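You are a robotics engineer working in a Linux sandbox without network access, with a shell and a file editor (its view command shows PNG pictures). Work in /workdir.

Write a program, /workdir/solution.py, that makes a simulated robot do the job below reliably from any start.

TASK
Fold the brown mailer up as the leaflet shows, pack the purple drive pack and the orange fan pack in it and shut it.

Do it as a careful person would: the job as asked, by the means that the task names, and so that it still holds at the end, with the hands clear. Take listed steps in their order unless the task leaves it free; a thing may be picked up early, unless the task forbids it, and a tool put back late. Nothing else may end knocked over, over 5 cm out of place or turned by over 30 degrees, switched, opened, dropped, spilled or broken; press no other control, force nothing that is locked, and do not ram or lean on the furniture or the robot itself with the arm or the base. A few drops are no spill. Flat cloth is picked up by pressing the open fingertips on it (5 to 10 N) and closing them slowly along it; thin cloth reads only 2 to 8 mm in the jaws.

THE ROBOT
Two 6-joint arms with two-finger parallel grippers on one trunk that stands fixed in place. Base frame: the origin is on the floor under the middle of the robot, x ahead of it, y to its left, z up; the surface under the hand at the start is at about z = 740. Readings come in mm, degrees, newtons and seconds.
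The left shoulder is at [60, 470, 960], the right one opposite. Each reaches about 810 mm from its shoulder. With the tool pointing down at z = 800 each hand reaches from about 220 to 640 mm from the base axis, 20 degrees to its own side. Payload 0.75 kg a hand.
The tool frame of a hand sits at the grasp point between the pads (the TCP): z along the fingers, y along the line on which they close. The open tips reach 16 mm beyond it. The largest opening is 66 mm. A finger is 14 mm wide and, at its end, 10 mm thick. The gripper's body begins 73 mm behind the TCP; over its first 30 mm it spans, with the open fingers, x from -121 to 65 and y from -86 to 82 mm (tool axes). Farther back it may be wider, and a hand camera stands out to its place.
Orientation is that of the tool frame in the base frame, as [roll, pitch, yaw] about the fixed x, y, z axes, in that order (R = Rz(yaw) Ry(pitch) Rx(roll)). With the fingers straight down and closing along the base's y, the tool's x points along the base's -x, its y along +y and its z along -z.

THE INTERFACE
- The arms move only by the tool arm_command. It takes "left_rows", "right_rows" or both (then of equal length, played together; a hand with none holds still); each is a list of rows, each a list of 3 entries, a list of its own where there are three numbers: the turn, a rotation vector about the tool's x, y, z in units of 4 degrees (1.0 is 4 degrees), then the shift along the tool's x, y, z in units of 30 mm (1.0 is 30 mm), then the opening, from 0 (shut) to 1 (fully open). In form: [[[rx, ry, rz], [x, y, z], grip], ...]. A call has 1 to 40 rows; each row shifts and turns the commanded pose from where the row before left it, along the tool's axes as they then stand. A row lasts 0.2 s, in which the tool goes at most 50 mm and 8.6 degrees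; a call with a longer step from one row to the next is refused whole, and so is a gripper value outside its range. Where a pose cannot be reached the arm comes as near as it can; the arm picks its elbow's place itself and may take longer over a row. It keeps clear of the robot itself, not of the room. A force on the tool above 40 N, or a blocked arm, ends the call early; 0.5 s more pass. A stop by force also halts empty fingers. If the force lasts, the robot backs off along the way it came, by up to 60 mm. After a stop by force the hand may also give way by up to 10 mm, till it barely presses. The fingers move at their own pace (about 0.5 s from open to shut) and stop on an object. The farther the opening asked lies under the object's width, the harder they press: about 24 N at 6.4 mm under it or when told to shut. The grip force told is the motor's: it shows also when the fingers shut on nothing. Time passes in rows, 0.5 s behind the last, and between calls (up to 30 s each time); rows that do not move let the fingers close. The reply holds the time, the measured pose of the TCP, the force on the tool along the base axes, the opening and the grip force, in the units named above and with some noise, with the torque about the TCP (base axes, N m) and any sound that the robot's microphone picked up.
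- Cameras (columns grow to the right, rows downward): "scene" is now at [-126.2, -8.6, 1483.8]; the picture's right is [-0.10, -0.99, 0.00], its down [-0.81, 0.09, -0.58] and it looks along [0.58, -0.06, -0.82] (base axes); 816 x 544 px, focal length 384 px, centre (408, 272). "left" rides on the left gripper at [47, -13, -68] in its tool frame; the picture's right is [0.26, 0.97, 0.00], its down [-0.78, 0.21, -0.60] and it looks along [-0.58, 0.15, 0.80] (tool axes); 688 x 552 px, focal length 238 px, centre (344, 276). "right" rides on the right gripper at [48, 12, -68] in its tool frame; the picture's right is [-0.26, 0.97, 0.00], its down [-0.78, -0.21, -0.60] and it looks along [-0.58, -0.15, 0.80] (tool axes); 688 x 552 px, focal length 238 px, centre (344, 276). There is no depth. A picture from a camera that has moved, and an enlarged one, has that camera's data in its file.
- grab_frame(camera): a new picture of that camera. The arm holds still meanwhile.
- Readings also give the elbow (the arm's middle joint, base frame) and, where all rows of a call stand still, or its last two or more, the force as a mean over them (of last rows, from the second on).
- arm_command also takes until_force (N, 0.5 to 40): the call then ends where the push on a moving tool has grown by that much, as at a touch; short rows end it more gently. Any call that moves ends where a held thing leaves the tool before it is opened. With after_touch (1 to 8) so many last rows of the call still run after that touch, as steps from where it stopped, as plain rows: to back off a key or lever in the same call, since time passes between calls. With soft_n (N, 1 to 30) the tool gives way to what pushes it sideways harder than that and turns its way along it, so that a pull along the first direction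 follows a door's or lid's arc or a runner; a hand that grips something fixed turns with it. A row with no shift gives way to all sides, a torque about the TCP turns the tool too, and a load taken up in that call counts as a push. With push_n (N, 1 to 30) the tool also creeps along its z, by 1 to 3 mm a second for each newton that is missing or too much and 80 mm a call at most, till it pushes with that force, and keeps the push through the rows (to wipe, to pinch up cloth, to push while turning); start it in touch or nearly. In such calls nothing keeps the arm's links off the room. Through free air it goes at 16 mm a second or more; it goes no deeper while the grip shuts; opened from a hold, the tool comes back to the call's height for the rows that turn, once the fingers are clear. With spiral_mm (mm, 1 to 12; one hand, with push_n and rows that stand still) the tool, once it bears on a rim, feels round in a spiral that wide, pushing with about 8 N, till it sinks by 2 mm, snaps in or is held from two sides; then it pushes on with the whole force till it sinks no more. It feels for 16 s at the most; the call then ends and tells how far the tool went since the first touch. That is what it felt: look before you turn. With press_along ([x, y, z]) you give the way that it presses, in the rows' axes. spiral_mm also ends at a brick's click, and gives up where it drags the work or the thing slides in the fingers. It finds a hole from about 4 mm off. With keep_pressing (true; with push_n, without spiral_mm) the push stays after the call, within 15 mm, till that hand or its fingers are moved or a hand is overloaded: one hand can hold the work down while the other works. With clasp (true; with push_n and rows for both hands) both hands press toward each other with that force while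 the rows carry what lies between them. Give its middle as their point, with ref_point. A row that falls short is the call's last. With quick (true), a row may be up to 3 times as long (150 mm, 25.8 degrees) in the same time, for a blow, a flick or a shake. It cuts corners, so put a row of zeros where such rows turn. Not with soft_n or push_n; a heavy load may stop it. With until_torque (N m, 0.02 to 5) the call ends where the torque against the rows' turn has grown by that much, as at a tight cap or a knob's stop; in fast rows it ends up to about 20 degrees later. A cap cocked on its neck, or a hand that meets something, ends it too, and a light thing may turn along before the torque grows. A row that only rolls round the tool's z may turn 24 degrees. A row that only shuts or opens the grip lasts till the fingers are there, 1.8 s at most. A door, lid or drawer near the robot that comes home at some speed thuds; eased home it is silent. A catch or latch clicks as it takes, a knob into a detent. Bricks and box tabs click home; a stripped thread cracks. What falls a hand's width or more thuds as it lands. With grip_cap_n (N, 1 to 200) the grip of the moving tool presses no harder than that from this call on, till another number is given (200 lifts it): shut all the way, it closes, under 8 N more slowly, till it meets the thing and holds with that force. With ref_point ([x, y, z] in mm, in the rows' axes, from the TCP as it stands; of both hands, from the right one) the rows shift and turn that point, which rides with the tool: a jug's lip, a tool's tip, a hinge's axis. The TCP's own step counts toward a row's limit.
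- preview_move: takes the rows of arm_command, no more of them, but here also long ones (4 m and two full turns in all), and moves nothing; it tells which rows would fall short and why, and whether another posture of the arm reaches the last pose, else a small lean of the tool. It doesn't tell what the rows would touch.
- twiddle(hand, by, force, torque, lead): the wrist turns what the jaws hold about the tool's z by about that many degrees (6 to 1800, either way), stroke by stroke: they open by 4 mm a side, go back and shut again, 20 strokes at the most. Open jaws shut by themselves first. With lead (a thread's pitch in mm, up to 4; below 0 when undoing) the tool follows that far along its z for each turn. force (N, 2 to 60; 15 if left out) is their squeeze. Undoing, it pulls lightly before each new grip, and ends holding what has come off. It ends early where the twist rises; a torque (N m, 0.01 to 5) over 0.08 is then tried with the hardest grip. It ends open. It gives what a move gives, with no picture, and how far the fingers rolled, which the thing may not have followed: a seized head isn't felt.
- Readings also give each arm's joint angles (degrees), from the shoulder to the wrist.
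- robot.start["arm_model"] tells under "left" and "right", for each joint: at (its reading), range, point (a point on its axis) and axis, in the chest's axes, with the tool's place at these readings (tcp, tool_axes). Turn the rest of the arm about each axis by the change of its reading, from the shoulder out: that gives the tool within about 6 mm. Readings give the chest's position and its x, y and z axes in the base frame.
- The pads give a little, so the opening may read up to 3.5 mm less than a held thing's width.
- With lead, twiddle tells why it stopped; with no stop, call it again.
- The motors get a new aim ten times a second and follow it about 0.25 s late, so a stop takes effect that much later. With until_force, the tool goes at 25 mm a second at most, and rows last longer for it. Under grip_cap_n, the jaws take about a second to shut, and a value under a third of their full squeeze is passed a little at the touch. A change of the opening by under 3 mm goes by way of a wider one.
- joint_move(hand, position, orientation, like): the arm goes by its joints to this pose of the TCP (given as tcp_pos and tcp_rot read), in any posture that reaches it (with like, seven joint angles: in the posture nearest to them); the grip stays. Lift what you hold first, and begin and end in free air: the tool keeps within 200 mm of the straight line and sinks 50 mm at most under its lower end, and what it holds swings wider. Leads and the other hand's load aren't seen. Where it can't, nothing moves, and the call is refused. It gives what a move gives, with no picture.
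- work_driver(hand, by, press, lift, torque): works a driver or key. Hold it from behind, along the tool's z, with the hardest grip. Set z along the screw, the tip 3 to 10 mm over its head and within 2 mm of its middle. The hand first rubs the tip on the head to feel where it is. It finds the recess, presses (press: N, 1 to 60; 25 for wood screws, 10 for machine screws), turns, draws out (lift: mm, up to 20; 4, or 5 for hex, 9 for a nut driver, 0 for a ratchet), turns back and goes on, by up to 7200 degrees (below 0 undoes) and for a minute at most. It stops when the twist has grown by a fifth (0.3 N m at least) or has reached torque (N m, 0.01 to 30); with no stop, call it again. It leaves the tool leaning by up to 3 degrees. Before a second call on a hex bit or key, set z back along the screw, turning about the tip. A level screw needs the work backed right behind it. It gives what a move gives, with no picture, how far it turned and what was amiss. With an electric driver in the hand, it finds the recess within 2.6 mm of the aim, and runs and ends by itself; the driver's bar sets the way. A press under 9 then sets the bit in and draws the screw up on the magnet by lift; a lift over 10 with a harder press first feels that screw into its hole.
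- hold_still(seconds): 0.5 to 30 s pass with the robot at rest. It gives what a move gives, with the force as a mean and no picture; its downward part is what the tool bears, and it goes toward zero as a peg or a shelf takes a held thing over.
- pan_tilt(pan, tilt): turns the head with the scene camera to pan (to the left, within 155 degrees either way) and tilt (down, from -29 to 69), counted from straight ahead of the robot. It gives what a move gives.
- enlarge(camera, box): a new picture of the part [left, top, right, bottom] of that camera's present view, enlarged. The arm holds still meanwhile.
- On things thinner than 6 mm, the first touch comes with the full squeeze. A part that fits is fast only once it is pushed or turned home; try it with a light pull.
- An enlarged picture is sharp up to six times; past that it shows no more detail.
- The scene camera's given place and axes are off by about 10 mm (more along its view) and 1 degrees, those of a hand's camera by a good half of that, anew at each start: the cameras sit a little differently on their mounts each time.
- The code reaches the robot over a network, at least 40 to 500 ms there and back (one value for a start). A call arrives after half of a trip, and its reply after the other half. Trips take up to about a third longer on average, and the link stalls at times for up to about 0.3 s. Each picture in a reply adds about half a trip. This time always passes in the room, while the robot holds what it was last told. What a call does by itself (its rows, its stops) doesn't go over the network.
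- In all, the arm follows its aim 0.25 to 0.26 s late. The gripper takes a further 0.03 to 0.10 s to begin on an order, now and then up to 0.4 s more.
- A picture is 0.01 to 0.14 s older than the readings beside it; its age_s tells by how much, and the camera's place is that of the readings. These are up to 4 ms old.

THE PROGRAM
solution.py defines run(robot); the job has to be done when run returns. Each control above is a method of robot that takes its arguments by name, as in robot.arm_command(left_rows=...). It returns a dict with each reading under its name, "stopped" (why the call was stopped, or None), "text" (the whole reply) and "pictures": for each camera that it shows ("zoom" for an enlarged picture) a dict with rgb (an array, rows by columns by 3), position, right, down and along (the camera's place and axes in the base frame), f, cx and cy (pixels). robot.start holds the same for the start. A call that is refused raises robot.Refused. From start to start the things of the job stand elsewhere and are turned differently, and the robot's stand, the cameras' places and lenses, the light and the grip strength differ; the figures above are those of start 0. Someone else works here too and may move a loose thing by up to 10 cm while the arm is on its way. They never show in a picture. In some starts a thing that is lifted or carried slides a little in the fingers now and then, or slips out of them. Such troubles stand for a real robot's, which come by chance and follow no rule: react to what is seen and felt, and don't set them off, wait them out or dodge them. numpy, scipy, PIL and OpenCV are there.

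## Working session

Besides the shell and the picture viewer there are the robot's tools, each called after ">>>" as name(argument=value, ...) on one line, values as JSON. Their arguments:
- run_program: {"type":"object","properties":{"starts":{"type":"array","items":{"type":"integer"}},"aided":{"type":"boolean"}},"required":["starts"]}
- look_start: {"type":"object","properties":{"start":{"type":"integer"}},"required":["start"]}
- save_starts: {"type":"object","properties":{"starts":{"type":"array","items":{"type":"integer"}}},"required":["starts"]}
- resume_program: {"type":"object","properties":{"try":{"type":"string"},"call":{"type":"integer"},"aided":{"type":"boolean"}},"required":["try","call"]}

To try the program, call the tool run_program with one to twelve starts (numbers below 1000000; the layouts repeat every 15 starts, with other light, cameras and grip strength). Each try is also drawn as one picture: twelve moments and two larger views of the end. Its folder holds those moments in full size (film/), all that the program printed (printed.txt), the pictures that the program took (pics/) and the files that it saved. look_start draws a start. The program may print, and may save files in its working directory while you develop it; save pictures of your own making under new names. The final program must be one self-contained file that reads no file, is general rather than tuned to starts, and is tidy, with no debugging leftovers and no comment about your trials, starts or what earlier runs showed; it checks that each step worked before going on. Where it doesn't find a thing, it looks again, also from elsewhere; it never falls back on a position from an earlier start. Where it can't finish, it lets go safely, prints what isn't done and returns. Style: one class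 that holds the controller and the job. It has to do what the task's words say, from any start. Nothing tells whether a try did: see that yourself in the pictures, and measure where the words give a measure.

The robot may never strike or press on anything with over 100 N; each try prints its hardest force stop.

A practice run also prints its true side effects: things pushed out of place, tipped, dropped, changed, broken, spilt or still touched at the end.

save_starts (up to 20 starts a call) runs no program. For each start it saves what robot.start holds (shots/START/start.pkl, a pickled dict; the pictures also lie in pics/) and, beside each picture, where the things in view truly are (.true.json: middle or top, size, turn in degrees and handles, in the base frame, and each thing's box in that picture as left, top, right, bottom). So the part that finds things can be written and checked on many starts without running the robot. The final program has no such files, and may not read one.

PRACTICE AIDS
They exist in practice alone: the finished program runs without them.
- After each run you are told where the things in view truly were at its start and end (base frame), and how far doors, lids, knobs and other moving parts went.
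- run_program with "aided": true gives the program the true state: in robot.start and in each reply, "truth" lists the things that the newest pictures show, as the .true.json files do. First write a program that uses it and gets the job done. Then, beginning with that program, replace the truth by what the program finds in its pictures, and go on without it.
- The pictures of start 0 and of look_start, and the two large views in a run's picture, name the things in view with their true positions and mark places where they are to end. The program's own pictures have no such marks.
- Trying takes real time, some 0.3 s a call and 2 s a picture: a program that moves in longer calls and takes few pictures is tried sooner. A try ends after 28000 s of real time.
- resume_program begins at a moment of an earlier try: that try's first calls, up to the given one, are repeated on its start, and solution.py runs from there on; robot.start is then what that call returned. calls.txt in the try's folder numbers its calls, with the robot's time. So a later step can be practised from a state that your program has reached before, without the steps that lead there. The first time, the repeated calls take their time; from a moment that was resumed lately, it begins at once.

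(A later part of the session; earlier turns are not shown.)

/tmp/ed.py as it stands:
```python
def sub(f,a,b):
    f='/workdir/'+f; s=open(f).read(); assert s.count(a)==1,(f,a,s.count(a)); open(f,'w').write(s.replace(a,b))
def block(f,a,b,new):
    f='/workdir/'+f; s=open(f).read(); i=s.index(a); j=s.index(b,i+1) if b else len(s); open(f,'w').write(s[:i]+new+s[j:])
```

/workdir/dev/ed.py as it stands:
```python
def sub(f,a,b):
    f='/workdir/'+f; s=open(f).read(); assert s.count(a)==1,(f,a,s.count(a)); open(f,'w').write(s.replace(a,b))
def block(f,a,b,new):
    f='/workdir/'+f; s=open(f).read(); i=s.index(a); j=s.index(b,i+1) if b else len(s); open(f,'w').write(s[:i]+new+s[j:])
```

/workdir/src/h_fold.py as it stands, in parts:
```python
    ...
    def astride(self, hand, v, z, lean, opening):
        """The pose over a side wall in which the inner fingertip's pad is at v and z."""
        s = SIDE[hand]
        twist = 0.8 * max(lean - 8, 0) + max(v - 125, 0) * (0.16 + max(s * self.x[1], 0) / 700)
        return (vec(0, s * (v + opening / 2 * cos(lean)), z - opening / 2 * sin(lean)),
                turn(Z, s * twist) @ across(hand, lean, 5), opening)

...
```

```bash
cd /workdir; cat src/g_job.py src/g_plan.py src/j_work.py src/z_run.py; cat dev/layouts.txt; nproc
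```

```text
    # ---------------------------------------------------------------- getting ready

    def calibrate(self, hand):
        """Learns the errors of an arm and its camera by looking at the blank from several sides."""
        s, (origin, axes) = SIDE[hand], self.frame()
        fixed, matched = False, 0
        for place, azimuth, tilt, roll in (((10, 80, 110), -30, 10, 0), ((50, 80, 90), -90, 30, 0), ((20, 70, 90), -60, 20, 120),
                                           ((90, 80, 80), -20, 35, 0), ((0, 140, 70), -60, 0, 0)):
            place = (vec(*place) * (1, s, 1) + (0, origin[1] * -0.3, 0)) @ axes
            self.travel(hand, place, axes.T @ down(s * azimuth, tilt, s * roll), JAWS, over=70)
            view = self.view_of_mailer(hand)
            fixed = fixed or self.fit_fingertips(view)
            matched += self.fit(view, 0.55)
        self.park(hand)
        return fixed and matched >= 3

    def survey(self):
        """Finds the blank, calibrates both arms on it while it lies still, and maps the bench."""
        for hand in HANDS:
            self.park(hand)
            self.settle(hand)
        self.find_mailer()
        for hand in HANDS:
            for _ in range(4):
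                before = self.x.copy(), self.P.copy()
                try:
                    matched = self.calibrate(hand)
                except Failed:
                    matched = False
                    self.let_go()
                found, seen = self.support(self.view_of_mailer('scene'), self.x).sum(1)
                if matched and found > 0.7 * seen:
                    break
                self.x, self.P = before
                self.find_mailer()
            else:
                raise Failed(f'the {hand} camera could not be matched to the mailer')
        for name in PACKS:
            self.packs[name] = self.find_pack(name)
        self.map_bench()

    def map_bench(self):
        """Marks, seen from above, what stands on the table besides the mailer and its packs, and finds the table's edge."""
        view = self.picture('scene', vec(420, 0, TABLE), 360)
        rgb = np.log(cv2.GaussianBlur(np.float32(view['rgb']), (0, 0), 0.6) + 8)
        light = self.top_view(view, cv2.erode(rgb.mean(2), np.ones((3, 3))), BENCH_X, BENCH_Y, 0)
        hues = np.diff(self.top_view(view, cv2.blur(rgb, (3, 3)), BENCH_X, BENCH_Y, 0), axis=2)
        mailer = self.mark_out([self.flat_outline(name, self.x[POSE]) for name in self.names], 7)
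        middle = (np.abs(BENCH_X - 430) < 130) & (np.abs(BENCH_Y) < 330)[:, None] & ~mailer
        hues -= np.median(hues[middle], 0)
        level = np.median(light[middle])
        local = cv2.medianBlur(np.uint8(np.clip(128 + 80 * (light - level), 0, 255)), 15) / 80 - 1.6 + level
        coloured = (np.abs(hues) > 0.13).any(2) & ~(mailer & (hues.sum(2) < 0.05))
        things = coloured | (light < level - 1.0) & ~mailer | (light < local - 0.22) & ~mailer
        clear = cv2.erode(np.uint8(~things & ~mailer & (light > level - 0.45)), np.ones((3, 7))) > 0
        self.edge = np.percentile(BENCH_X[clear[np.abs(BENCH_Y) < 330].argmax(1)], 25) - 9
        things &= BENCH_X > self.edge + 12
        for name, place in self.packs.items():
            things &= ~self.mark_out([self.pack_outline(name, place)], 20)
        _, parts, stats, _ = cv2.connectedComponentsWithStats(np.uint8(things))
        self.things = things & (stats[parts, 2:4].max(2) > 8)
        self.beyond = (cv2.morphologyEx(np.uint8(~clear & ~mailer), cv2.MORPH_OPEN, np.ones((25, 25))) > 0) | (BENCH_X < self.edge)

    def flat_outline(self, name, pose):
        return np.array(self.panels[name][2]) @ turn(Z, pose[2])[:2, :2].T + pose[:2]

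    @staticmethod
    def pack_outline(name, place):
        return vec((1, 1), (1, -1), (-1, -1), (-1, 1)) * PACKS[name][:2] / 2 @ turn(Z, place[2])[:2, :2].T + place[:2]

    @staticmethod
    def mark_out(outlines, margin=0):
        """A mask of the bench with these outlines filled."""
        mask = np.zeros((len(BENCH_Y), len(BENCH_X)), np.uint8)
        for outline in outlines:
            cv2.fillPoly(mask, [np.int32(np.rint((outline - (BENCH_X[0], BENCH_Y[0])) / CELL))], 1)
        return CELL * cv2.distanceTransform(1 - mask, cv2.DIST_L2, 3) <= margin

    @staticmethod
    def gaps_to(mask):
        """A function that tells how far points (x, y) lie from a mask of the bench; negative inside it."""
        mask = cv2.morphologyEx(np.uint8(mask), cv2.MORPH_CLOSE, np.ones((7, 7)))
        gaps = CELL * np.clip(cv2.distanceTransform(1 - mask, cv2.DIST_L2, 3) - cv2.distanceTransform(mask, cv2.DIST_L2, 3), -300, 300)

        def gap(points):
            cells = np.clip(np.rint((points - (BENCH_X[0], BENCH_Y[0])) / CELL).astype(int), 0, (len(BENCH_X) - 1, len(BENCH_Y) - 1))
            return gaps[cells[..., 1], cells[..., 0]]
        return gap

    def footprint(self, poses, fingers=False):
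        """Points (x, y) of what lies flat of the mailer in each pose, and of where the fingers meet the table round it."""
        lying = ~self.carries[np.r_[False, np.abs(self.x[FOLDS]) > 60]].any(0)
        points = self.skin[1][lying[self.skin[0]], :2][::2]
        if fingers:
            reaches = [(u, s * v) for s in (1, -1) for u in (-15, 0, 15) for v in (222, 232, 240)]
            reaches += [(u, s * v) for s in (1, -1) for u in (145, 165) for v in (145, 158)] * bool(lying[self.names.index('lid')])
            points = np.vstack([points, reaches])
        poses = np.array(poses, float)[..., None, :]
        c, s = cos(poses[..., 2]), sin(poses[..., 2])
        return poses[..., :2] + np.stack([c * points[:, 0] - s * points[:, 1], s * points[:, 0] + c * points[:, 1]], -1)

    @staticmethod
    def workable(pose, leeway=0):
        """Whether both arms reach every fold with the mailer in this pose."""
        x, y, yaw = pose[:3]
        return (334 + 1.5 * abs(yaw) - leeway / 2 < x < 414 + leeway and abs(y - 20) < 84 + leeway
                and abs(yaw) < 7 + leeway / 3 and np.hypot(x - 60, 470 + abs(y)) < 648 + leeway)

    def plan_drag(self):
        """Poses through which to slide the mailer, from where it lies to where nothing is in the way of the work."""
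        to_things, here = self.gaps_to(self.things), self.x[POSE].copy()
        to_packs = self.gaps_to(self.mark_out([self.pack_outline(*pack) for pack in self.packs.items()]))

        def crowding(gap, poses, margin, fingers=False):
            short = np.maximum(margin - gap(self.footprint(poses, fingers)), 0)
            return short.max(-1) + 0.01 * short.sum(-1)

        goals = np.vstack([np.mgrid[342:408:5, -50:91:5, -4:5:4].reshape(3, -1).T, here])
        x, y, yaw = goals.T
        cost = (crowding(to_things, goals, 16, True) + np.minimum(0.3 * crowding(to_packs, goals, 14, True), 2)
                + 0.03 * np.abs(x - 378) + 0.1 * np.maximum(355 - x, 0) + 0.03 * np.abs(y - 10) + 0.3 * np.abs(yaw)
                + 2 * np.maximum(np.hypot(x - 60, 470 + np.abs(y)) - 636, 0)
                + 0.3 * np.maximum(self.edge + 122 - x, 0) * (self.angle('front') < 20))
        cost[-1] += -4 if self.workable(here) else np.inf
        if cost.argmin() == len(goals) - 1:
            return here[None]
        goal = goals[cost.argmin()]
        bends = np.mgrid[-30:31:30, -60:61:20, -1:2].reshape(3, -1).T * (1, 1, (goal[2] - here[2]) / 2)
        shares = np.linspace(0, 1, 9)[:, None]
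        paths = here + shares * (goal - here) + (1 - np.abs(2 * shares - 1)) * bends[:, None]
        return paths[(crowding(to_things, paths, 10).mean(1) + 0.02 * np.abs(bends).sum(1)).argmin()]

    def press_ear(self, hand):
        """Presses a flat ear on the table, with the fingers as upright as the arm's reach allows."""
        s, (origin, axes) = SIDE[hand], self.frame()
        place = min((vec(u, 115 * s, 0) for u in ((72, -72) if self.angle('front') < 10 else (72,))),
                    key=lambda place: abs((origin + axes @ place)[0] - 385))
        x, y = (origin + axes @ place)[:2] - (60, 470 * s)
        azimuth = np.degrees(np.arctan2(y, x))
        self.set_down(hand, place, axes.T @ down(azimuth, np.clip((np.hypot(x, y) - 500) / 6, 0, 22), azimuth), 7)

    def drag(self, path):
        """Slides the mailer through poses: by its lid if that stands, else with a finger of each hand pressed on it."""
        standing = self.angle('back') > 45
        if standing:
            self.hold('left' if self.x[2] > 0 else 'right')
        else:
            for hand in HANDS:
                self.press_ear(hand)
        axes, paths = self.frame()[1], {}
        spins = [turn(Z, yaw - self.x[2]) for yaw in path[1:, 2]]
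        for hand in [self.holder] if standing else HANDS:
            p, R = self.aimed(hand)
            places = [vec(*(pose[:2] - self.x[:2]), 0) @ axes + spin @ p for pose, spin in zip(path[1:], spins)]
            paths[hand] = [(place, spin @ R, None, -Z) if standing else (place, R, None, 4 * step / np.hypot(np.linalg.norm(step), 1) - 7 * Z)
                           for place, spin, step in zip(places, spins, np.diff([p, *places], axis=0))]
        self.move(paths, pace=4)
        self.doubt(POSE, (8, 8, 4), path[-1])
        if standing:
            self.free_holder()
        else:
            self.move({hand: [(None, None, None, -7 * Z)] for hand in HANDS}, least=2)
            for hand in HANDS:
                self.park(hand)

    def clear_way(self, name, path):
        """Sets a pack aside if it lies on the mailer, in its way or where the fingers will need room."""
        swept = np.vstack([*self.footprint(path), self.footprint(path[-1], True)])
        to_mailer = self.gaps_to(self.mark_out(swept[:, None], 5))
        room = np.mgrid[-1:1:7j, -1:1:5j].reshape(2, -1).T * PACKS[name][:2] / 2
        here = self.packs[name]
        if to_mailer(here[:2] + room @ turn(Z, here[2])[:2, :2].T).min() > 1:
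            return
        others = [self.pack_outline(*pack) for pack in self.packs.items() if pack[0] != name]
        to_things, side = self.gaps_to(self.things | self.beyond | self.mark_out(others)), np.sign(here[1])
        places = np.mgrid[280:601:10, 120:451:10, -40:41:20].reshape(3, -1).T * (1, side, 1) + (0, 0, here[2])
        points = places[:, None, :2] + np.array([room @ turn(Z, yaw)[:2, :2].T for yaw in places[:, 2]])
        cost = (np.maximum(28 - to_things(points), 0).max(1) + np.maximum(22 - to_mailer(points), 0).max(1)
                + 0.03 * np.linalg.norm(places - here, axis=1) + 0.3 * np.maximum(np.hypot(places[:, 0] - 60, 470 - side * places[:, 1]) - 530, 0))
        hand = self.pick(name)
        self.put_down(hand, places[cost.argmin()])
        self.park(hand)
        self.packs[name] = self.find_pack(name)

    def lay_out(self):
        """Makes room, and brings the mailer to where it can be worked on."""
        for _ in range(5):
            try:
                path = self.plan_drag()
                for name in PACKS:
                    self.clear_way(name, path)
                if len(path) == 1:
                    return
                self.drag(path)
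            except Failed:
                self.let_go()
                self.put_back()
            self.gauge()
            self.packs = {name: self.find_pack(name) for name in PACKS}
        if not self.workable(self.x):
            raise Failed('the mailer could not be slid to where both arms reach it')

    # ---------------------------------------------------------------- the job

    def fold(self, goals, step, hand, *arguments):
        """Repeats a step until the head camera shows each of its folds within its range."""
        for self.effort in range(5):
            if not self.workable(self.x, 12) and not any(map(self.stowed, PACKS)):
                self.free_holder()
                self.lay_out()
            try:
                step(hand, *arguments)
                self.park(hand)
                self.gauge(goals)
                if all(low <= self.angle(name) <= high for name, (low, high) in goals.items()):
                    return
            except Failed:
                self.let_go()
                self.gauge(goals)
        raise Failed(', '.join(f'the {name} fold stands at {self.angle(name):.0f} degrees' for name in goals))

    def hands(self):
        """The hand on whose side the mailer lies, and the other one."""
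        return HANDS if self.x[1] > 0 else HANDS[::-1]

    def get_ready(self):
        self.survey()
        self.lay_out()

    def raise_walls(self):
        self.fold({'front': (74, 105)}, self.raise_front, self.hands()[1])
        self.fold({'back': (72, 105), 'lid': (-45, 10)}, self.raise_back, self.hands()[0])

    def fold_ears(self):
        for hand in HANDS[::-1]:
            for wall in ('back', 'front'):
                self.fold({f'{hand} {wall} ear': (68, 120)}, self.fold_ear, hand, wall)

    def fold_sides(self):
        for hand in HANDS:
            walls = [f'{hand} {name}' for name in ('outer', 'top', 'inner')]
            self.fold(dict(zip(walls, ((84, 96), (40, 96), (40, 115)))), self.fold_side, hand, walls)
            self.expect(dict.fromkeys(walls, 90), 0.5, 0)
        self.free_holder()
        self.gauge()

    def put_packs_in(self):
        for name in PACKS:
            self.pack(name)

    def fold_flaps(self):
        near, far = self.hands()
        self.fold({'tuck': (55, 100)}, self.crease_tuck, far)
        self.fold({far + ' wing': (84, 110)}, self.fold_wing, far)
        self.fold({near + ' wing': (84, 110)}, self.fold_wing, near)

    def shut(self):
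        hand = OTHER[self.holder] if self.holder else self.hands()[0]
        for _ in range(7):
            try:
                if self.lid_angle() > 22:
                    self.watch_lid(hand)
                if self.lid_angle() > 82:
                    self.park(hand)
                    return self.free_holder()
                self.hold(OTHER[hand])
                (self.tuck_in if self.lid_angle() > 22 else self.lower_lid)(hand)
            except Failed:
                self.let_go()
                self.expect({'lid': min(self.angle('lid'), 40), 'tuck': min(self.angle('tuck'), 70)}, 5, 2)
                self.gauge()
        raise Failed('the lid does not stay shut')

    def work(self):
        stages = {'laying out the blank': self.get_ready, 'raising the front and back walls': self.raise_walls,
                  'folding in the ears': self.fold_ears, 'latching the side walls': self.fold_sides,
                  'packing': self.put_packs_in, 'folding the wings and the tuck': self.fold_flaps, 'shutting the lid': self.shut}
        for k, stage in enumerate(stages.values()):
            try:
                stage()
            except Failed as failure:
                self.let_go()
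                self.put_back()
                print(f'Not done: {"; ".join(list(stages)[k:])}. Stopped because {failure}.')
                return
        print('The mailer is folded, packed and shut.')


def run(robot):
    MailerJob(robot).work()
398.0,115.0,30.0
330.0,-18.0,14.0
334.0,105.0,-10.0
366.0,-50.0,-3.0
321.0,50.0,31.0
344.0,103.0,-23.0
340.0,0.0,-16.0
402.0,-7.0,-34.0
330.0,-57.0,-2.0
379.0,54.0,-22.0
392.0,6.0,-6.0
353.0,-73.0,28.0
324.0,5.0,10.0
289.0,-82.0,-14.0
291.0,47.0,-36.0
2
```

```bash
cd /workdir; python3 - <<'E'
import sys; sys.path.insert(0,'dev')
from ed import *
sub('src/h_fold.py',"twist = 0.8 * max(lean - 8, 0) + max(v - 125, 0) * (0.16 + max(s * self.x[1], 0) / 700)",
"near = max(s * self.x[1], 0)\n        twist = max(lean - 8, 0) * (1 + near / 150) + max(v - 125, 0) * (0.13 + near / 3000)")
E
bash dev/mk2.sh < /tmp/job.py; time python3 dev/reach.py 345,-50,0 345,90,0 395,80,-7 378,10,3; cat src/h_pack.py src/i_shut.py
```

```text
(345, -50, 0)  
(345, 90, 0)  roll_side:1315 l q4 -2; release:1426 r q1 -2
(395, 80, -7)  
(378, 10, 3)  
The mailer is folded, packed and shut.
The mailer is folded, packed and shut.
The mailer is folded, packed and shut.
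The mailer is folded, packed and shut.

    # ---------------------------------------------------------------- packing

    def in_box(self, place):
        """A pack's corners in the mailer's frame."""
        origin, axes = self.frame()
        return (place - origin[:2]) @ axes[:2, :2]

    def grasp(self, hand, name, place):
        """The pose that takes a pack across its width, as upright as the arm's reach and the things round it allow."""
        size, (origin, axes), to_things = PACKS[name], self.frame(), self.gaps_to(self.things)
        p = (vec(*place[:2], TABLE + 5) - origin) @ axes
        boxed = self.angle('back') > 45 and abs(p[0]) < 50 and abs(p[1]) < 95
        options = []
        for yaw in place[2] + np.arange(0, 360, 90 if size[0] == size[1] else 180):
            fingers = place[:2] + np.outer((-1, 1), turn(Z, yaw)[:2, 1]) * (size[1] / 2 + 12)
            crowding = 60 * abs(sin(yaw - self.x[2])) if boxed else 2 * max(14 - to_things(fingers).min(), 0)
            for pitch in range(-24, 25, 4):
                for roll in range(-6, 7, 3):
                    R = turn(V, -8 * boxed) @ turn(Z, yaw - self.x[2]) @ turn(U, roll) @ down(0, pitch)
                    q = self.solve(hand, p, R)
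                    if q is not None and min((q - LOW).min(), (HIGH - q).min()) > 3 and q[2] > 20:
                        options.append((crowding + abs(pitch) + 3 * abs(roll) + abs(q[5]) / 60 + abs(q[5] - self.aim[hand][5]) / 60, R))
        if not options:
            raise Failed(f'the {name} pack is out of reach')
        R = min(options, key=lambda option: option[0])[1]
        p[2] = 3 + 2 * boxed + 7 * abs(R[2, 0]) + (size[1] / 2 + 10) * abs(R[2, 1])
        return p, R, boxed

    def pick(self, name):
        """Takes a pack up, after a last look at it from close by; returns the hand that has it."""
        size, place = PACKS[name], self.packs[name]
        hand = 'left' if place[1] > 0 else 'right'
        for _ in range(3):
            p, R, boxed = self.grasp(hand, name, place)
            self.travel(hand, p - (95 if boxed else 55) * R[:, 2], R, size[1] + (8 if boxed else 14), over=110)
            before, place = place, self.spot(self.picture(hand), name)
            if place is None:
                raise Failed(f'the {name} pack was not where it had been')
            self.packs[name] = place
            if np.linalg.norm(place[:2] - before[:2]) < 12:
                break
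        p, R, _ = self.grasp(hand, name, place)
        self.go(hand, (p - 30 * R[:, 2], R), (p,), pace=8)
        self.squeeze(hand, 0, 4)
        self.held[hand], self.seat = name, vec(0, TIP + (p[2] - 1 - size[2] / 2) / abs(R[2, 2]), np.degrees(np.arcsin(R[2, 0])))
        self.check_hold(hand)
        self.go(hand, (p - 30 * R[:, 2],), (p - 90 * R[:, 2],), pace=8)
        self.check_hold(hand)
        return hand

    def check_hold(self, hand):
        name = self.held[hand]
        if not -5 < self.reading[hand + '_gripper_width'] - PACKS[name][1] < 3:
            self.held[hand] = None
            raise Failed(f'the {name} pack is not in the fingers')

    def see_hold(self, hand):
        """Measures how the pack sits in the fingers: its shifts along the tool's x and z, and its pitch."""
        name, view = self.held[hand], self.picture(hand)
        p, R = self.forward(hand, view['joints'] + self.error(hand))[:2]
        for hull in view['blobs'][name][:1]:
            misfit, seat = self.fit_outline(view, hull, PACKS[name], lambda k: (p + R @ vec(k[0], 0, k[1]), R @ turn(V, k[2])), [self.seat])
            if misfit < 2:
                self.seat = seat

    def setting(self, hand, middle, yaws, tilt=0):
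        """The pose that sets the held pack's middle there, at whichever turn and lean suit the arm."""
        poses = []
        for yaw in yaws:
            for lean in (0, 4, 8):
                R = turn(U, -SIDE[hand] * lean) @ turn(V, -tilt) @ down(yaw, 0) @ turn(V, -self.seat[2])
                p = middle - R @ vec(self.seat[0], 0, self.seat[1] - TIP)
                p[2] = max(p[2], 4 + 7 * abs(R[2, 0]) + 33 * abs(R[2, 1]))
                q = self.solve(hand, p, R)
                if q is not None:
                    poses.append((3 * lean - min((q - LOW).min(), (HIGH - q).min(), 20) + abs(q[5]) / 30, p, R))
        if not poses:
            raise Failed(f'the {hand} hand cannot set the pack down')
        return min(poses, key=lambda pose: pose[0])[1:]

    def release(self, hand, p, R, opening):
        self.go(hand, (p - 45 * R[:, 2], R), (p + 8 * Z,), pace=10)
        self.go(hand, (p, None, None, -2 * Z), pace=3)
        self.squeeze(hand, PACKS[self.held[hand]][1] + opening)
        self.held[hand] = None
        self.go(hand, (p - 45 * R[:, 2], None, None, 0 * Z), (p - 100 * R[:, 2],), pace=10)

    def put_down(self, hand, place):
        """Sets the held pack on the table."""
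        origin, axes = self.frame()
        middle = (vec(*place[:2], TABLE + PACKS[self.held[hand]][2] / 2) - origin) @ axes
        p, R = self.setting(hand, middle, place[2] - self.x[2] + vec(0, 180))
        self.travel(hand, p - 60 * R[:, 2], R, over=100)
        self.release(hand, p, R, 12)

    def put_back(self):
        for hand in HANDS:
            if self.held[hand]:
                with suppress(Failed):
                    self.put_down(hand, self.packs[self.held[hand]])
                    self.park(hand)

    def stow(self, hand):
        """Sets the held pack on the mailer's floor, with the hand tilted away from the lid.

        The fingers fit between the front and back walls only round the narrow pack. The other is set down lengthwise.
        """
        name = self.held[hand]
        narrow = PACKS[name][1] < 45
        middle = vec(5, STOWED[name] if narrow else -26, 2 + PACKS[name][2] / 2 + PACKS[name][1] / 2 * sin(8))
        p, R = self.setting(hand, middle, (90, -90) if narrow else (180,), 8)
        self.travel(hand, p - 105 * R[:, 2], R, over=115)
        self.look(hand)
        self.check_hold(hand)
        if narrow:
            self.see_hold(hand)
        self.release(hand, *self.setting(hand, middle, [90 * np.sign(-R[1, 0]) if narrow else 180], 8), 6)

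    def shove(self, hand, name):
        """Slides a pack along the floor to its place at the right wall, with both fingertips against its side."""
        u, v = self.in_box(self.pack_outline(name, self.packs[name])).T
        R = turn(U, -8 * SIDE[hand]) @ turn(V, -6) @ down(-90 * SIDE[hand], 0)
        start = vec(np.clip(u.mean(), -6, 10), v.max() + 18, 11)
        self.travel(hand, start - 70 * R[:, 2], R, 16, over=115)
        self.look(hand)
        self.go(hand, (start - 20 * R[:, 2], R), (start,), pace=10)
        self.go(hand, (vec(start[0], STOWED[name] + PACKS[name][1] / 2 + 8, 11),), pace=3)
        self.go(hand, (start,), (start - 100 * R[:, 2],), pace=12)

    def stowed(self, name):
        """Whether a pack lies on the floor, clear of where the wings, the tuck and the other pack come down."""
        u, v = self.in_box(self.pack_outline(name, self.packs[name])).T
        return u.min() > -44 and u.max() < 51 and np.abs(v).max() < 84.5 and abs(v.mean() - STOWED[name]) < 4.5

    def pack(self, name):
        for _ in range(7):
            try:
                hand = next((hand for hand in HANDS if self.held[hand]), None)
                if hand is None:
                    self.packs[name] = self.find_pack(name)
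                    if self.stowed(name):
                        return
                u, v = self.in_box(self.packs[name][:2])
                if hand is None and name == 'orange' and -16 < u < 25 and -70 < v < 25:
                    hand = self.hands()[0]
                    self.shove(hand, name)
                else:
                    hand = hand or self.pick(name)
                    self.stow(hand)
                self.park(hand)
            except Failed:
                self.let_go()
            self.gauge()
        raise Failed(f'the {name} pack does not lie in its place in the mailer')

    # ---------------------------------------------------------------- shutting

    def crease_tuck(self, hand):
        """Pinches the tuck from the side and bends it as far as it must go to enter, so that it keeps a spring."""
        s = SIDE[hand]

        def pose(tuck, grip=0, v=63):
            R, t = self.panel('tuck', {'tuck': tuck})
            return R @ vec(238, v * s, 1) + t, R @ down(-90 * s, 90, 90 * s), grip

        self.hold(OTHER[hand])
        self.travel(hand, *pose(self.angle('tuck'), v=150)[:2], 36, over=150)
        self.look(hand)
        tuck = self.angle('tuck')
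        self.go(hand, pose(tuck, 36, 110), pose(tuck, 30), pace=12)
        self.pinch(hand)
        self.go(hand, *[pose(a) for a in np.linspace(tuck, 120, 11)], pace=6)
        self.call('hold_still', seconds=10)
        self.go(hand, *[pose(a) for a in np.linspace(120, 68, 5)], pace=6)
        self.squeeze(hand, 30)
        self.go(hand, pose(68, 30, 150))
        self.expect({'tuck': 68}, 5, 1)

    def fold_wing(self, hand):
        """One finger sweeps the wing round while the other gets behind the lid; then they crimp it between them."""
        s, gap = SIDE[hand], 18 if 60 < self.angle(hand + ' wing') < 84 else 22

        def pose(v, depth, opening):
            R, t = self.panel('lid', {})
            return R @ vec(160, v * s, 1 + depth - opening / 2) + t, R @ down(-90 * s, 90, -90 * s), opening

        self.hold(OTHER[hand])
        self.travel(hand, *pose(165, -28, 0), over=130)
        self.look(hand)
        self.go(hand, pose(165, -28, 0), pose(124, -28, 0), pace=12)
        self.go(hand, pose(124, -10, 0), pose(121, 6, 10), pose(114, 18, 26), pose(103, 27, 38), pose(90, 30, 42),
                pose(74, 29, 42), pose(58, 27, 38), pose(42, 27, 36), pose(42, gap - 1, gap), pace=5)
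        self.call('hold_still', seconds=10)
        self.go(hand, pose(42, 58, JAWS), pace=4)
        self.go(hand, pose(125, 58, JAWS), pace=12)
        self.expect({hand + ' wing': 93})

    def lid_angle(self):
        """How far the lid has come down from upright."""
        return self.angle('back') + self.angle('lid') - 90

    def watch_lid(self, hand):
        """Measures the lid and the tuck from the side, as the head camera sees them edge on."""
        s = SIDE[hand]
        self.travel(hand, (-12, 132 * s, 98), down(-90 * s, 40, 180), 60, over=150)
        if not self.look(hand, {'lid': np.arange(18, 93, 6), 'tuck': np.arange(22, 125, 12)}):
            raise Failed('the lid does not look as it should')

    def lower_lid(self, hand):
        """Hooks the lid from behind and draws it down till its wings are between the side walls."""
        s, lid = SIDE[hand], self.lid_angle()

        def pose(lid, off=0):
            R, t = self.panel('lid', {'back': 90, 'lid': lid})
            return R @ vec(186, 10 * s, 0) + t + (10 + off) * U, down(-90 * s, 36), 0

        p, R, _ = pose(lid, 28)
        self.travel(hand, p + 30 * Z, R, 0, over=190)
        self.go(hand, (p,), pose(lid + 10, 10), pace=10)
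        self.go(hand, *[pose(a) for a in np.linspace(max(lid + 10, 10), 64, 7)], pace=5)
        self.call('hold_still', seconds=10)
        self.go(hand, pose(50), pose(36), pose(20, 20), pace=10)
        self.expect({'back': 90, 'lid': 36}, (2, 5), 2)

    def over_corner(self, hand, lid, tuck, ahead, behind, off=(0, 0)):
        """The pose with one fingertip on the tuck and one on the lid, so far from the crease between them."""
        s, folds = SIDE[hand], {'back': 91, 'lid': lid, 'tuck': tuck}
        a, b = (R @ vec(199.1 + along, -15 * s, -gap) + t for (R, t), along, gap in
                ((self.panel('tuck', folds), ahead, off[0]), (self.panel('lid', folds), -behind, off[1])))
        tilt = np.degrees(np.arctan2(b[2] - a[2], b[0] - a[0]))
        return (a + b) / 2 + 3 * Z, turn(V, -tilt) @ down(-90 * s, 14), min(np.linalg.norm(a - b), JAWS)

    def tuck_in(self, hand):
        """Bends the tuck between the fingers, leads its edge in behind the front wall and presses the lid home."""
        lid, tuck = self.lid_angle() - 1, self.angle('tuck')
        steps = [(78, 95, 10, 25, (22, 0)), (86, 90, 4, 25, (28, 0)), (92, 90, 4, 25, (28, 0))]
        if lid < 60:
            start = lid, tuck, 36, 10, (8, 12)
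            steps[:0] = [(lid + 2, tuck + 4, 36, 12, (0, 8)), (42, 88, 36, 16, (0, 8)), (44, 104, 36, 20, (0, 8)),
                         (47, 119, 36, 24, (0, 4)), (53, 120, 35, 25), (59, 118, 31, 25), (64, 113, 26, 25),
                         (68, 106, 21, 25), (71, 100, 18, 25, (10, 0))]
        else:
            start = lid, 95, 10, 25, (22, 10)
        p, R, opening = self.over_corner(hand, *start)
        self.travel(hand, p + 20 * Z, R, opening, over=160)
        self.go(hand, (p,), pace=8)
        for step in steps:
            self.go(hand, self.over_corner(hand, *step), pace=3)
        self.go(hand, (None, None, None, -5 * Z), least=3)
        self.call('hold_still', seconds=20)
        self.go(hand, (None, None, None, 0 * Z), (self.aimed(hand)[0] + 50 * Z,), pace=6)
        self.expect({'back': 90, 'lid': 90, 'tuck': 90}, (2, 4, 4), 2)
real	0m15.815s
user	0m28.172s
sys	0m2.162s
```

```bash
cd /workdir; rm -rf /tmp/src_bak9; cp -r src /tmp/src_bak9; cat dev/harness.py; cat dev/brief.sh
```

```text
# ======================================================================== dev harness
import pickle, copy, base64, traceback, time
np.set_printoptions(precision=1, suppress=True, linewidth=160)
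LOG = open('log.txt', 'w')
def log(*a): print(*a, file=LOG, flush=True)
SHORT = {'front wall': 'front', 'back wall': 'back', 'lid': 'lid', 'tuck flap': 'tuck'}
for sn in HANDS:
    for n, k in (('front ear', 'front ear'), ('back ear', 'back ear'), ('outer wall', 'outer'), ('wall top', 'top'), ('inner wall', 'inner'), ('lid wing', 'wing')): SHORT[sn + ' ' + n] = sn + ' ' + k
def abbr(n): return {'front': 'F', 'back': 'B'}.get(n, n if ' ' not in n else n[0].upper() + ''.join(w[0] for w in n.split()[1:]))
def _failed(self, *a): Exception.__init__(self, *a); log('   !! Failed:', Dev.n, *a)
Failed.__init__ = _failed
class Dev(MailerJob):
    shown = {}; n = 0; CK = {}; verbose = True; T = {}; last = None; nv = 0; VIEWS = []; A = {}; Q = []
    def call(self, name, **a):
        Dev.n += 1; r = super().call(name, **a)
        for l in r['text'].split('\n'):
            if any(w in l for w in ('sound', 'heard', 'short', 'click', 'thud')): log('   !!', Dev.n, l[:150])
        if r['stopped']: log('   !! stop', Dev.n, r['stopped'][:150])
        for t in r.get('truth', []):
            o = Dev.T.get(t['name'])
            if o and 'centre' in t and 'now' not in t and 'pack' in t['name'] and not any(self.held.values()) and np.linalg.norm(np.subtract(o['centre'], t['centre'])) > 4: log('   !! moved', Dev.n, t['name'], o['centre'], t['centre'])
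            Dev.T[t['name']] = t
        return r
    def truth(self):
        o = []; A = {}
        for t in self.reading.get('truth', []):
            if t['name'] == 'brown mailer':
                o.append(f"base{np.round((vec(*t['centre']) - self.frame()[0]) @ self.frame()[1]).astype(int)} {(t['yaw'] + 90 - self.x[2] + 180) % 360 - 180:.0f}" + (f" tilt{t['tilt']}" if t['tilt'] else ''))
            elif 'now' in t and t['name'][13:] in SHORT: A[SHORT[t['name'][13:]]] = t['now']
        self.A = {**self.A, **A}
        return ' '.join(o + [f'{abbr(n)}={A[n]:.0f}' for n in self.names if n in A and abs(A[n] - Dev.shown.get(n, 0)) > 1.9 and not Dev.shown.update({n: A[n]})])
    def tell(self, hs=()):
        o = f'#{Dev.n}'
        for h in hs:
            p = self.aimed(h)[0]
            o += f" {h[0]}{np.round(p).astype(int)} e{self.tip(h) - p} F{np.round(vec(*self.reading[h + '_contact_force']) @ self.frame()[1]).astype(int)} w{self.reading[h + '_gripper_width']:.1f}"
        for h in HANDS:
            if hs and h not in hs and self.load[h].any():
                F = np.round(vec(*self.reading[h + '_contact_force']) @ self.frame()[1]).astype(int); e = np.round(self.tip(h) - self.aimed(h)[0]).astype(int)
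                o0 = getattr(self, 'oldH', np.zeros(6))
                if np.abs(np.r_[e * 1.5, F] - o0).max() > 3.5: o += f' H{e}{F}'.replace('  ', ' '); self.oldH = np.r_[e * 1.5, F]
        t = self.truth()
        if hs or t != Dev.last: log(o, '|', t if t != Dev.last else '')
        Dev.last = t
    def play(self, tracks):
        try:
            super().play(tracks)
            for h, t in tracks.items():
                if not self.load[h].any(): Dev.Q.append((Dev.n, h, np.array([k[0] for k in t]), self.joints(h), self.trim[h] + np.zeros(6), getattr(self, 'quiet', 0)))
        finally:
            if self.verbose and not getattr(self, 'quiet', 0): self.tell(tracks)
    def squeeze(self, h, *a, **k):
        super().squeeze(h, *a, **k)
        if self.verbose: self.tell([h])
    def travel(self, *a, **k):
        self.quiet = getattr(self, 'quiet', 0) + 1
        try: super().travel(*a, **k)
        finally: self.quiet -= 1
    def clearance(self, *a):
        c = super().clearance(*a)
        if c < 8 and c < getattr(self, 'minc', 99) - 1: self.minc = c; log('   clearance', round(c, 1), 'at', Dev.n)
        return c
    def support(self, *a):
        self.sup = super().support(*a); return self.sup
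    def keep(self, view, **k):
        cv2.imwrite(f'v{Dev.nv:03d}.jpg', view['rgb'][:, :, ::-1], [1, 97])
        Dev.VIEWS.append(dict({k: v for k, v in view.items() if k not in ('rgb', 'layers')}, white=dict(self.white), i=Dev.nv, x=self.x.copy(), A=dict(self.A), mounts=self.mounts, aim=dict(self.aim), grip=dict(self.grip), **k))
        pickle.dump(Dev.VIEWS, open('views.pkl', 'wb')); Dev.nv += 1
    def fit(self, view, least=.5):
        x0, P0 = self.x.copy(), self.P.copy(); self.sup = np.zeros((2, 1)); ok = super().fit(view, least); f, n = self.sup.sum(1)
        t = self.truth(); Dev.last = t
        est = ' '.join(f'{abbr(n)}={self.angle(n):.0f}' for n in self.names[1:] if abs(self.angle(n) - self.A.get(n, 0)) > 4)
        log(f"#{Dev.n} v{Dev.nv} {view['camera']} {f / (n + 4):.2f}/{n:.0f}{'' if ok else ' NOFIT'} pose{self.x[:3]} d{self.x[:3] - x0[:3]} | {t}", '| EST ' + est if est else '')
        self.keep(view, x0=x0, P0=P0)
        return ok
    def scan(self, view, angles):
        a = {n: self.angle(n) for n in angles or ()}; r = super().scan(view, angles)
        if r: log('   scan', *[f'{n} {a[n]:.0f} -> {self.angle(n):.0f}' for n in a])
        return r
    def pack_truth(self, name):
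        return next((t for n, t in Dev.T.items() if n.startswith(name) and 'centre' in t), None)
    def spot(self, view, name):
        r = super().spot(view, name); t = self.pack_truth(name)
        log(f"#{Dev.n} v{Dev.nv} spot {view['camera']} {name} {r}", f"err {r[:2] - t['centre'][:2]} {(r[2] - t['yaw'] + 45) % 90 - 45:.1f} box{self.in_box(vec(*t['centre'][:2]))} z{t['centre'][2] - TABLE} tilt{t['tilt']}" if t and r is not None else '')
        self.keep(view, x0=self.x.copy(), P0=self.P.copy())
        return r
    def see_hold(self, hand):
        h0 = self.seat.copy(); super().see_hold(hand); t = self.pack_truth(self.held[hand])
        p, R = self.forward(hand, self.joints(hand) + self.error(hand))[:2]
        log(f'#{Dev.n} see_hold {h0} -> {self.seat}', f"true {(vec(*t['centre']) - p) @ R} tilt{t['tilt']}" if t else '')
    def plan_drag(self):
        r = super().plan_drag(); log('   plan', self.x[:3], r[len(r) // 2], r[-1], 'edge', self.edge); return r
    def fold(self, goals, step, *a):
        def marked(*a): self.mark('_'.join([step.__name__, *[k for k in a if isinstance(k, str)]])); step(*a)
        super().fold(goals, marked, *a)
    def lower_lid(self, h): self.mark('lower_lid'); super().lower_lid(h)
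    def tuck_in(self, h): self.mark('tuck_in'); super().tuck_in(h)
    def watch_lid(self, h):
        super().watch_lid(h); log(f"   watch lid {self.angle('lid'):.0f}/{self.A.get('lid')} tuck {self.angle('tuck'):.0f}/{self.A.get('tuck')} holder", self.holder and self.tip(self.holder))
    def pack(self, name): self.mark('pack_' + name); super().pack(name)
    def lay_out(self): self.mark('lay_out'); super().lay_out()
    def zoom(self, p=(20, 0, 30), r=150):
        o, M = self.frame(); self.picture('scene', o + M @ vec(*p), r); self.tell()
    def see(self, h): self.picture(h); self.tell()
    def wait(self, t): self.call('hold_still', seconds=t); self.tell()
    def cheat(self):
        self.truth()
        for n, a in self.A.items(): self.doubt(self.index(n), 1, a)
    def mark(self, name):
        d = {k: v for k, v in self.__dict__.items() if k in ('x', 'P', 'sent', 'aim', 'load', 'grip', 'white', 'trim', 'held', 'slack', 'mounts', 'A', 'packs', 'whole_scene', 'edge', 'holder', 'clicks', 'things', 'beyond', 'seat')}
        if 'whole_scene' in d: d['whole_scene'] = {k: (v if k != 'rgb' else v.shape) for k, v in d['whole_scene'].items() if k not in ('layers', 'hues')}
        d['reading'] = {k: v for k, v in self.reading.items() if k not in ('pictures', 'arm_model', 'truth', 'text')}
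        while name in Dev.CK: name += '+'
        Dev.CK[name] = (Dev.n, copy.deepcopy(d)); pickle.dump(Dev.Q, open('q.pkl', 'wb')); log(f'== {name} call {Dev.n} t={self.reading["time"]:.0f}')
def run(robot):
    if 'RESUME' in globals():
        import zlib
        j = Dev.__new__(Dev); j.robot = robot; j.random = np.random.default_rng(0); j.holder = None; j.clicks = j.effort = 0; j.build_model()
        sig = lambda r: np.r_[r['left_tcp_pos'], r['right_tcp_pos'], r['time']]
        Dev.n, d = pickle.loads(zlib.decompress(base64.b64decode(RESUME)))
        j.__dict__.update(d); j.reading.update(robot.start)
        j.whole_scene['rgb'] = np.zeros(j.whole_scene['rgb'], 'u1')
    else: j = Dev(robot)
    try: job(j); j.mark('end')
    except Failed as e: log('FAILED', e); print('FAILED', e); j.zoom()
    except Exception: log(traceback.format_exc()); print('CRASH')
# brief.sh RUN : key lines of all starts of a run
for d in /workdir/runs/$1_start*; do echo "#### $(basename $d): $(grep '^==' $d/log.txt | sed 's/== //; s/ call.*//; s/fold_//; s/raise_//; s/left/L/; s/right/R/' | tr '\n' ' ')"; grep -E "!!|Traceback|Error|FAILED|scan" $d/log.txt | grep -v "heard: click" | cut -c1-${W:-140} | head -${T:-12}; done
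```

>>> run_program(starts=[0,1,5,9,7,8,10,12,17,18,26,29], aided=true)

```text
start 0: the program ran to its end; ended at 1668 s after 543 calls; force stops 0; side effects: none; picture: runs/055_start0/film.png
truly, at the start (base frame, mm): brown mailer middle [398.0, 115.0, 741.0], turned -60.0 degrees; purple drive pack middle [505.0, 321.0, 750.0], turned -168.0 degrees; brown mailer inside top [402.0, 117.0, 742.0], turned -60.0 degrees; orange fan pack middle [310.0, -160.0, 748.0], turned 126.0 degrees; brown mailer right front ear middle [391.0, -22.0, 741.0], turned to -0.0 degrees (shut 90.0, open 0.0); brown mailer front wall middle [332.0, 77.0, 741.0], turned to -0.0 degrees (shut 90.0, open 0.0); blue processor pack middle [395.0, -180.0, 748.0], turned -94.0 degrees; brown mailer right outer wall middle [460.0, 7.0, 741.0], turned to -0.0 degrees (shut 90.0, open 0.0); brown mailer right wall top middle [475.0, -19.0, 741.0], turned to -0.0 degrees (shut 90.0, open 0.0); brown mailer right inner wall middle [490.0, -45.0, 741.0], turned to -0.0 degrees (shut 90.0, open 0.0); brown mailer left front ear middle [277.0, 176.0, 741.0], turned to -0.0 degrees (shut 90.0, open 0.0); black adapter pack middle [473.0, -166.0, 748.0], turned -85.0 degrees; brown mailer left wall top middle [322.0, 248.0, 741.0], turned to 0.0 degrees (shut 90.0, open 0.0); brown mailer left outer wall middle [337.0, 222.0, 741.0], turned to -0.0 degrees (shut 90.0, open 0.0); brown mailer left inner wall middle [307.0, 274.0, 741.0], turned to 0.0 degrees (shut 90.0, open 0.0); brown mailer left back ear middle [406.0, 251.0, 741.0], turned to 0.0 degrees (shut 90.0, open 0.0)
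truly, at the end (base frame, mm): brown mailer middle [377.0, 95.0, 741.0], turned -95.0 degrees; purple drive pack middle [385.0, 123.0, 750.0], turned 85.0 degrees; brown mailer inside top [381.0, 94.0, 742.0], turned -95.0 degrees; orange fan pack middle [378.0, 43.0, 750.0], turned -179.0 degrees; thumb nut middle [386.0, -399.0, 766.0], turned -90.0 degrees; thumb nut middle [386.0, -363.0, 766.0], turned -90.0 degrees; thumb nut middle [386.0, -435.0, 766.0], turned -90.0 degrees; thumb nut middle [386.0, -327.0, 766.0], turned -90.0 degrees; new processor middle [386.0, -492.0, 758.0], turned -87.0 degrees; green memory pack middle [436.0, 395.0, 748.0], turned -4.0 degrees; white fan plug middle [478.0, -340.0, 758.0], turned -90.0 degrees; finned heatsink middle [486.0, -455.0, 758.0], turned -94.0 degrees; brown mailer left wall top middle [386.0, 188.0, 797.0], turned to 90.0 degrees (shut 90.0, open 0.0); brown mailer left front ear middle [356.0, 191.0, 769.0], turned to 89.4 degrees (shut 90.0, open 0.0); brown mailer left outer wall middle [386.0, 190.0, 769.0], turned to 89.5 degrees (shut 90.0, open 0.0); brown mailer left lid wing middle [385.0, 181.0, 775.0], turned to 92.6 degrees (shut 90.0, open 0.0)
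truly, parts that move: brown mailer right front ear turns from 90 (shut) to 0 (open) degrees: -0 at the start, -12.3 to 144.3 on the way, 89.4 at the end; brown mailer front wall turns from 90 (shut) to 0 (open) degrees: -0 at the start, -0.1 to 143.9 on the way, 86.3 at the end; brown mailer right outer wall turns from 90 (shut) to 0 (open) degrees: -0 at the start, -0.1 to 90.4 on the way, 89.5 at the end; brown mailer right wall top turns from 90 (shut) to 0 (open) degrees: -0 at the start, -0 to 100.1 on the way, 90 at the end; brown mailer right inner wall turns from 90 (shut) to 0 (open) degrees: -0 at the start, -0 to 109.1 on the way, 89.2 at the end; brown mailer left front ear turns from 90 (shut) to 0 (open) degrees: -0 at the start, -12.3 to 140.8 on the way, 89.4 at the end; brown mailer left wall top turns from 90 (shut) to 0 (open) degrees: 0 at the start, -0.1 to 92.1 on the way, 90 at the end; brown mailer left outer wall turns from 90 (shut) to 0 (open) degrees: -0 at the start, -0 to 90.6 on the way, 89.5 at the end
The mailer is folded, packed and shut.

start 1: the program ran to its end; ended at 1561 s after 520 calls; force stops 0; side effects: none; picture: runs/055_start1/film.png
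truly, at the start (base frame, mm): brown mailer middle [330.0, -18.0, 741.0], turned -76.0 degrees; purple drive pack middle [476.0, 219.0, 748.0], turned -8.0 degrees; brown mailer inside top [334.0, -17.0, 742.0], turned -76.0 degrees; orange fan pack middle [300.0, -320.0, 748.0], turned -124.0 degrees; brown mailer left wall top middle [294.0, 132.0, 741.0], turned to -0.0 degrees (shut 90.0, open 0.0); brown mailer left inner wall middle [287.0, 160.0, 741.0], turned to -0.0 degrees (shut 90.0, open 0.0); brown mailer left outer wall middle [301.0, 102.0, 741.0], turned to -0.0 degrees (shut 90.0, open 0.0); brown mailer left back ear middle [376.0, 111.0, 741.0], turned to 0.0 degrees (shut 90.0, open 0.0); green memory pack middle [317.0, 235.0, 748.0], turned 24.0 degrees; brown mailer right inner wall middle [374.0, -197.0, 741.0], turned to -0.0 degrees (shut 90.0, open 0.0); brown mailer right wall top middle [367.0, -168.0, 741.0], turned to -0.0 degrees (shut 90.0, open 0.0); brown mailer left front ear middle [231.0, 75.0, 741.0], turned to -0.0 degrees (shut 90.0, open 0.0); blue processor pack middle [387.0, -343.0, 748.0], turned -88.0 degrees; brown mailer right outer wall middle [360.0, -139.0, 741.0], turned to -0.0 degrees (shut 90.0, open 0.0); brown mailer left lid wing middle [453.0, 123.0, 741.0], turned to 0.0 degrees (shut 90.0, open 0.0); brown mailer right front ear middle [285.0, -147.0, 741.0], turned to -0.0 degrees (shut 90.0, open 0.0)
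truly, at the end (base frame, mm): brown mailer middle [366.0, -40.0, 741.0], turned -95.0 degrees; purple drive pack middle [374.0, -10.0, 750.0], turned -96.0 degrees; brown mailer inside top [370.0, -41.0, 742.0], turned -95.0 degrees; orange fan pack middle [366.0, -94.0, 750.0], turned -5.0 degrees; thumb nut middle [386.0, -477.0, 766.0], turned -90.0 degrees; blue processor pack middle [387.0, -343.0, 748.0], turned -88.0 degrees; thumb nut middle [386.0, -513.0, 766.0], turned -90.0 degrees; thumb nut middle [386.0, -549.0, 766.0], turned -90.0 degrees; green memory pack middle [317.0, 235.0, 748.0], turned 24.0 degrees; white fan plug middle [478.0, -490.0, 758.0], turned -90.0 degrees; thumb nut middle [386.0, -585.0, 766.0], turned -90.0 degrees; brown mailer right wall top middle [358.0, -134.0, 797.0], turned to 91.9 degrees (shut 90.0, open 0.0); black adapter pack middle [527.0, -281.0, 748.0], turned -99.0 degrees; brown mailer right outer wall middle [358.0, -136.0, 769.0], turned to 89.5 degrees (shut 90.0, open 0.0); brown mailer right front ear middle [329.0, -131.0, 769.0], turned to 89.4 degrees (shut 90.0, open 0.0); brown mailer right lid wing middle [359.0, -127.0, 775.0], turned to 93.0 degrees (shut 90.0, open 0.0)
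truly, parts that move: brown mailer left wall top turns from 90 (shut) to 0 (open) degrees: -0 at the start, -0 to 93.7 on the way, 92.9 at the end; brown mailer left inner wall turns from 90 (shut) to 0 (open) degrees: -0 at the start, -0 to 109.3 on the way, 86.3 at the end; brown mailer left outer wall turns from 90 (shut) to 0 (open) degrees: -0 at the start, -0.1 to 90.7 on the way, 89.5 at the end; brown mailer left back ear turns from 90 (shut) to 0 (open) degrees: 0 at the start, -1 to 156.8 on the way, 90 at the end; brown mailer right inner wall turns from 90 (shut) to 0 (open) degrees: -0 at the start, -0.1 to 107.5 on the way, 87.3 at the end; brown mailer right wall top turns from 90 (shut) to 0 (open) degrees: -0 at the start, -0.1 to 93.7 on the way, 91.9 at the end; brown mailer left front ear turns from 90 (shut) to 0 (open) degrees: -0 at the start, -14.9 to 142.6 on the way, 89.4 at the end; brown mailer right outer wall turns from 90 (shut) to 0 (open) degrees: -0 at the start, -0.1 to 90.1 on the way, 89.5 at the end
The mailer is folded, packed and shut.

start 5: the program ran to its end; ended at 1483 s after 467 calls; force stops 0; side effects: none; picture: runs/055_start5/film.png
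truly, at the start (base frame, mm): brown mailer middle [344.0, 103.0, 741.0], turned -113.0 degrees; purple drive pack middle [586.0, 373.0, 748.0], turned -157.0 degrees; brown mailer inside top [348.0, 101.0, 742.0], turned -113.0 degrees; orange fan pack middle [306.0, -236.0, 748.0], turned -116.0 degrees; brown mailer right outer wall middle [296.0, -11.0, 741.0], turned to -0.0 degrees (shut 90.0, open 0.0); brown mailer right wall top middle [284.0, -39.0, 741.0], turned to -0.0 degrees (shut 90.0, open 0.0); brown mailer right inner wall middle [273.0, -67.0, 741.0], turned to -0.0 degrees (shut 90.0, open 0.0); brown mailer left outer wall middle [392.0, 217.0, 741.0], turned to -0.0 degrees (shut 90.0, open 0.0); brown mailer left front ear middle [320.0, 237.0, 741.0], turned to -0.0 degrees (shut 90.0, open 0.0); brown mailer right front ear middle [231.0, 27.0, 741.0], turned to -0.0 degrees (shut 90.0, open 0.0); brown mailer right back ear middle [369.0, -31.0, 741.0], turned to 0.0 degrees (shut 90.0, open 0.0); brown mailer left wall top middle [404.0, 245.0, 741.0], turned to -0.0 degrees (shut 90.0, open 0.0); brown mailer left inner wall middle [415.0, 272.0, 741.0], turned to -0.0 degrees (shut 90.0, open 0.0); brown mailer left back ear middle [457.0, 179.0, 741.0], turned to 0.0 degrees (shut 90.0, open 0.0); green memory pack middle [338.0, 344.0, 748.0], turned 12.0 degrees; brown mailer front wall middle [274.0, 133.0, 741.0], turned to 0.0 degrees (shut 90.0, open 0.0)
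truly, at the end (base frame, mm): brown mailer middle [372.0, 87.0, 741.0], turned -93.0 degrees; purple drive pack middle [379.0, 116.0, 750.0], turned 88.0 degrees; brown mailer inside top [376.0, 87.0, 742.0], turned -93.0 degrees; orange fan pack middle [376.0, 35.0, 750.0], turned 0.0 degrees; thumb nut middle [386.0, -377.0, 766.0], turned -90.0 degrees; thumb nut middle [386.0, -413.0, 766.0], turned -90.0 degrees; thumb nut middle [386.0, -449.0, 766.0], turned -90.0 degrees; green memory pack middle [338.0, 344.0, 748.0], turned 12.0 degrees; thumb nut middle [386.0, -485.0, 766.0], turned -90.0 degrees; white fan plug middle [478.0, -390.0, 758.0], turned -90.0 degrees; blue processor pack middle [384.0, -258.0, 748.0], turned -92.0 degrees; brown mailer left wall top middle [378.0, 181.0, 797.0], turned to 87.5 degrees (shut 90.0, open 0.0); new processor middle [386.0, -542.0, 758.0], turned -87.0 degrees; brown mailer left outer wall middle [378.0, 183.0, 769.0], turned to 89.5 degrees (shut 90.0, open 0.0); brown mailer left lid wing middle [377.0, 174.0, 775.0], turned to 92.1 degrees (shut 90.0, open 0.0); brown mailer left inner wall middle [378.0, 178.0, 770.0], turned to 91.7 degrees (shut 90.0, open 0.0)
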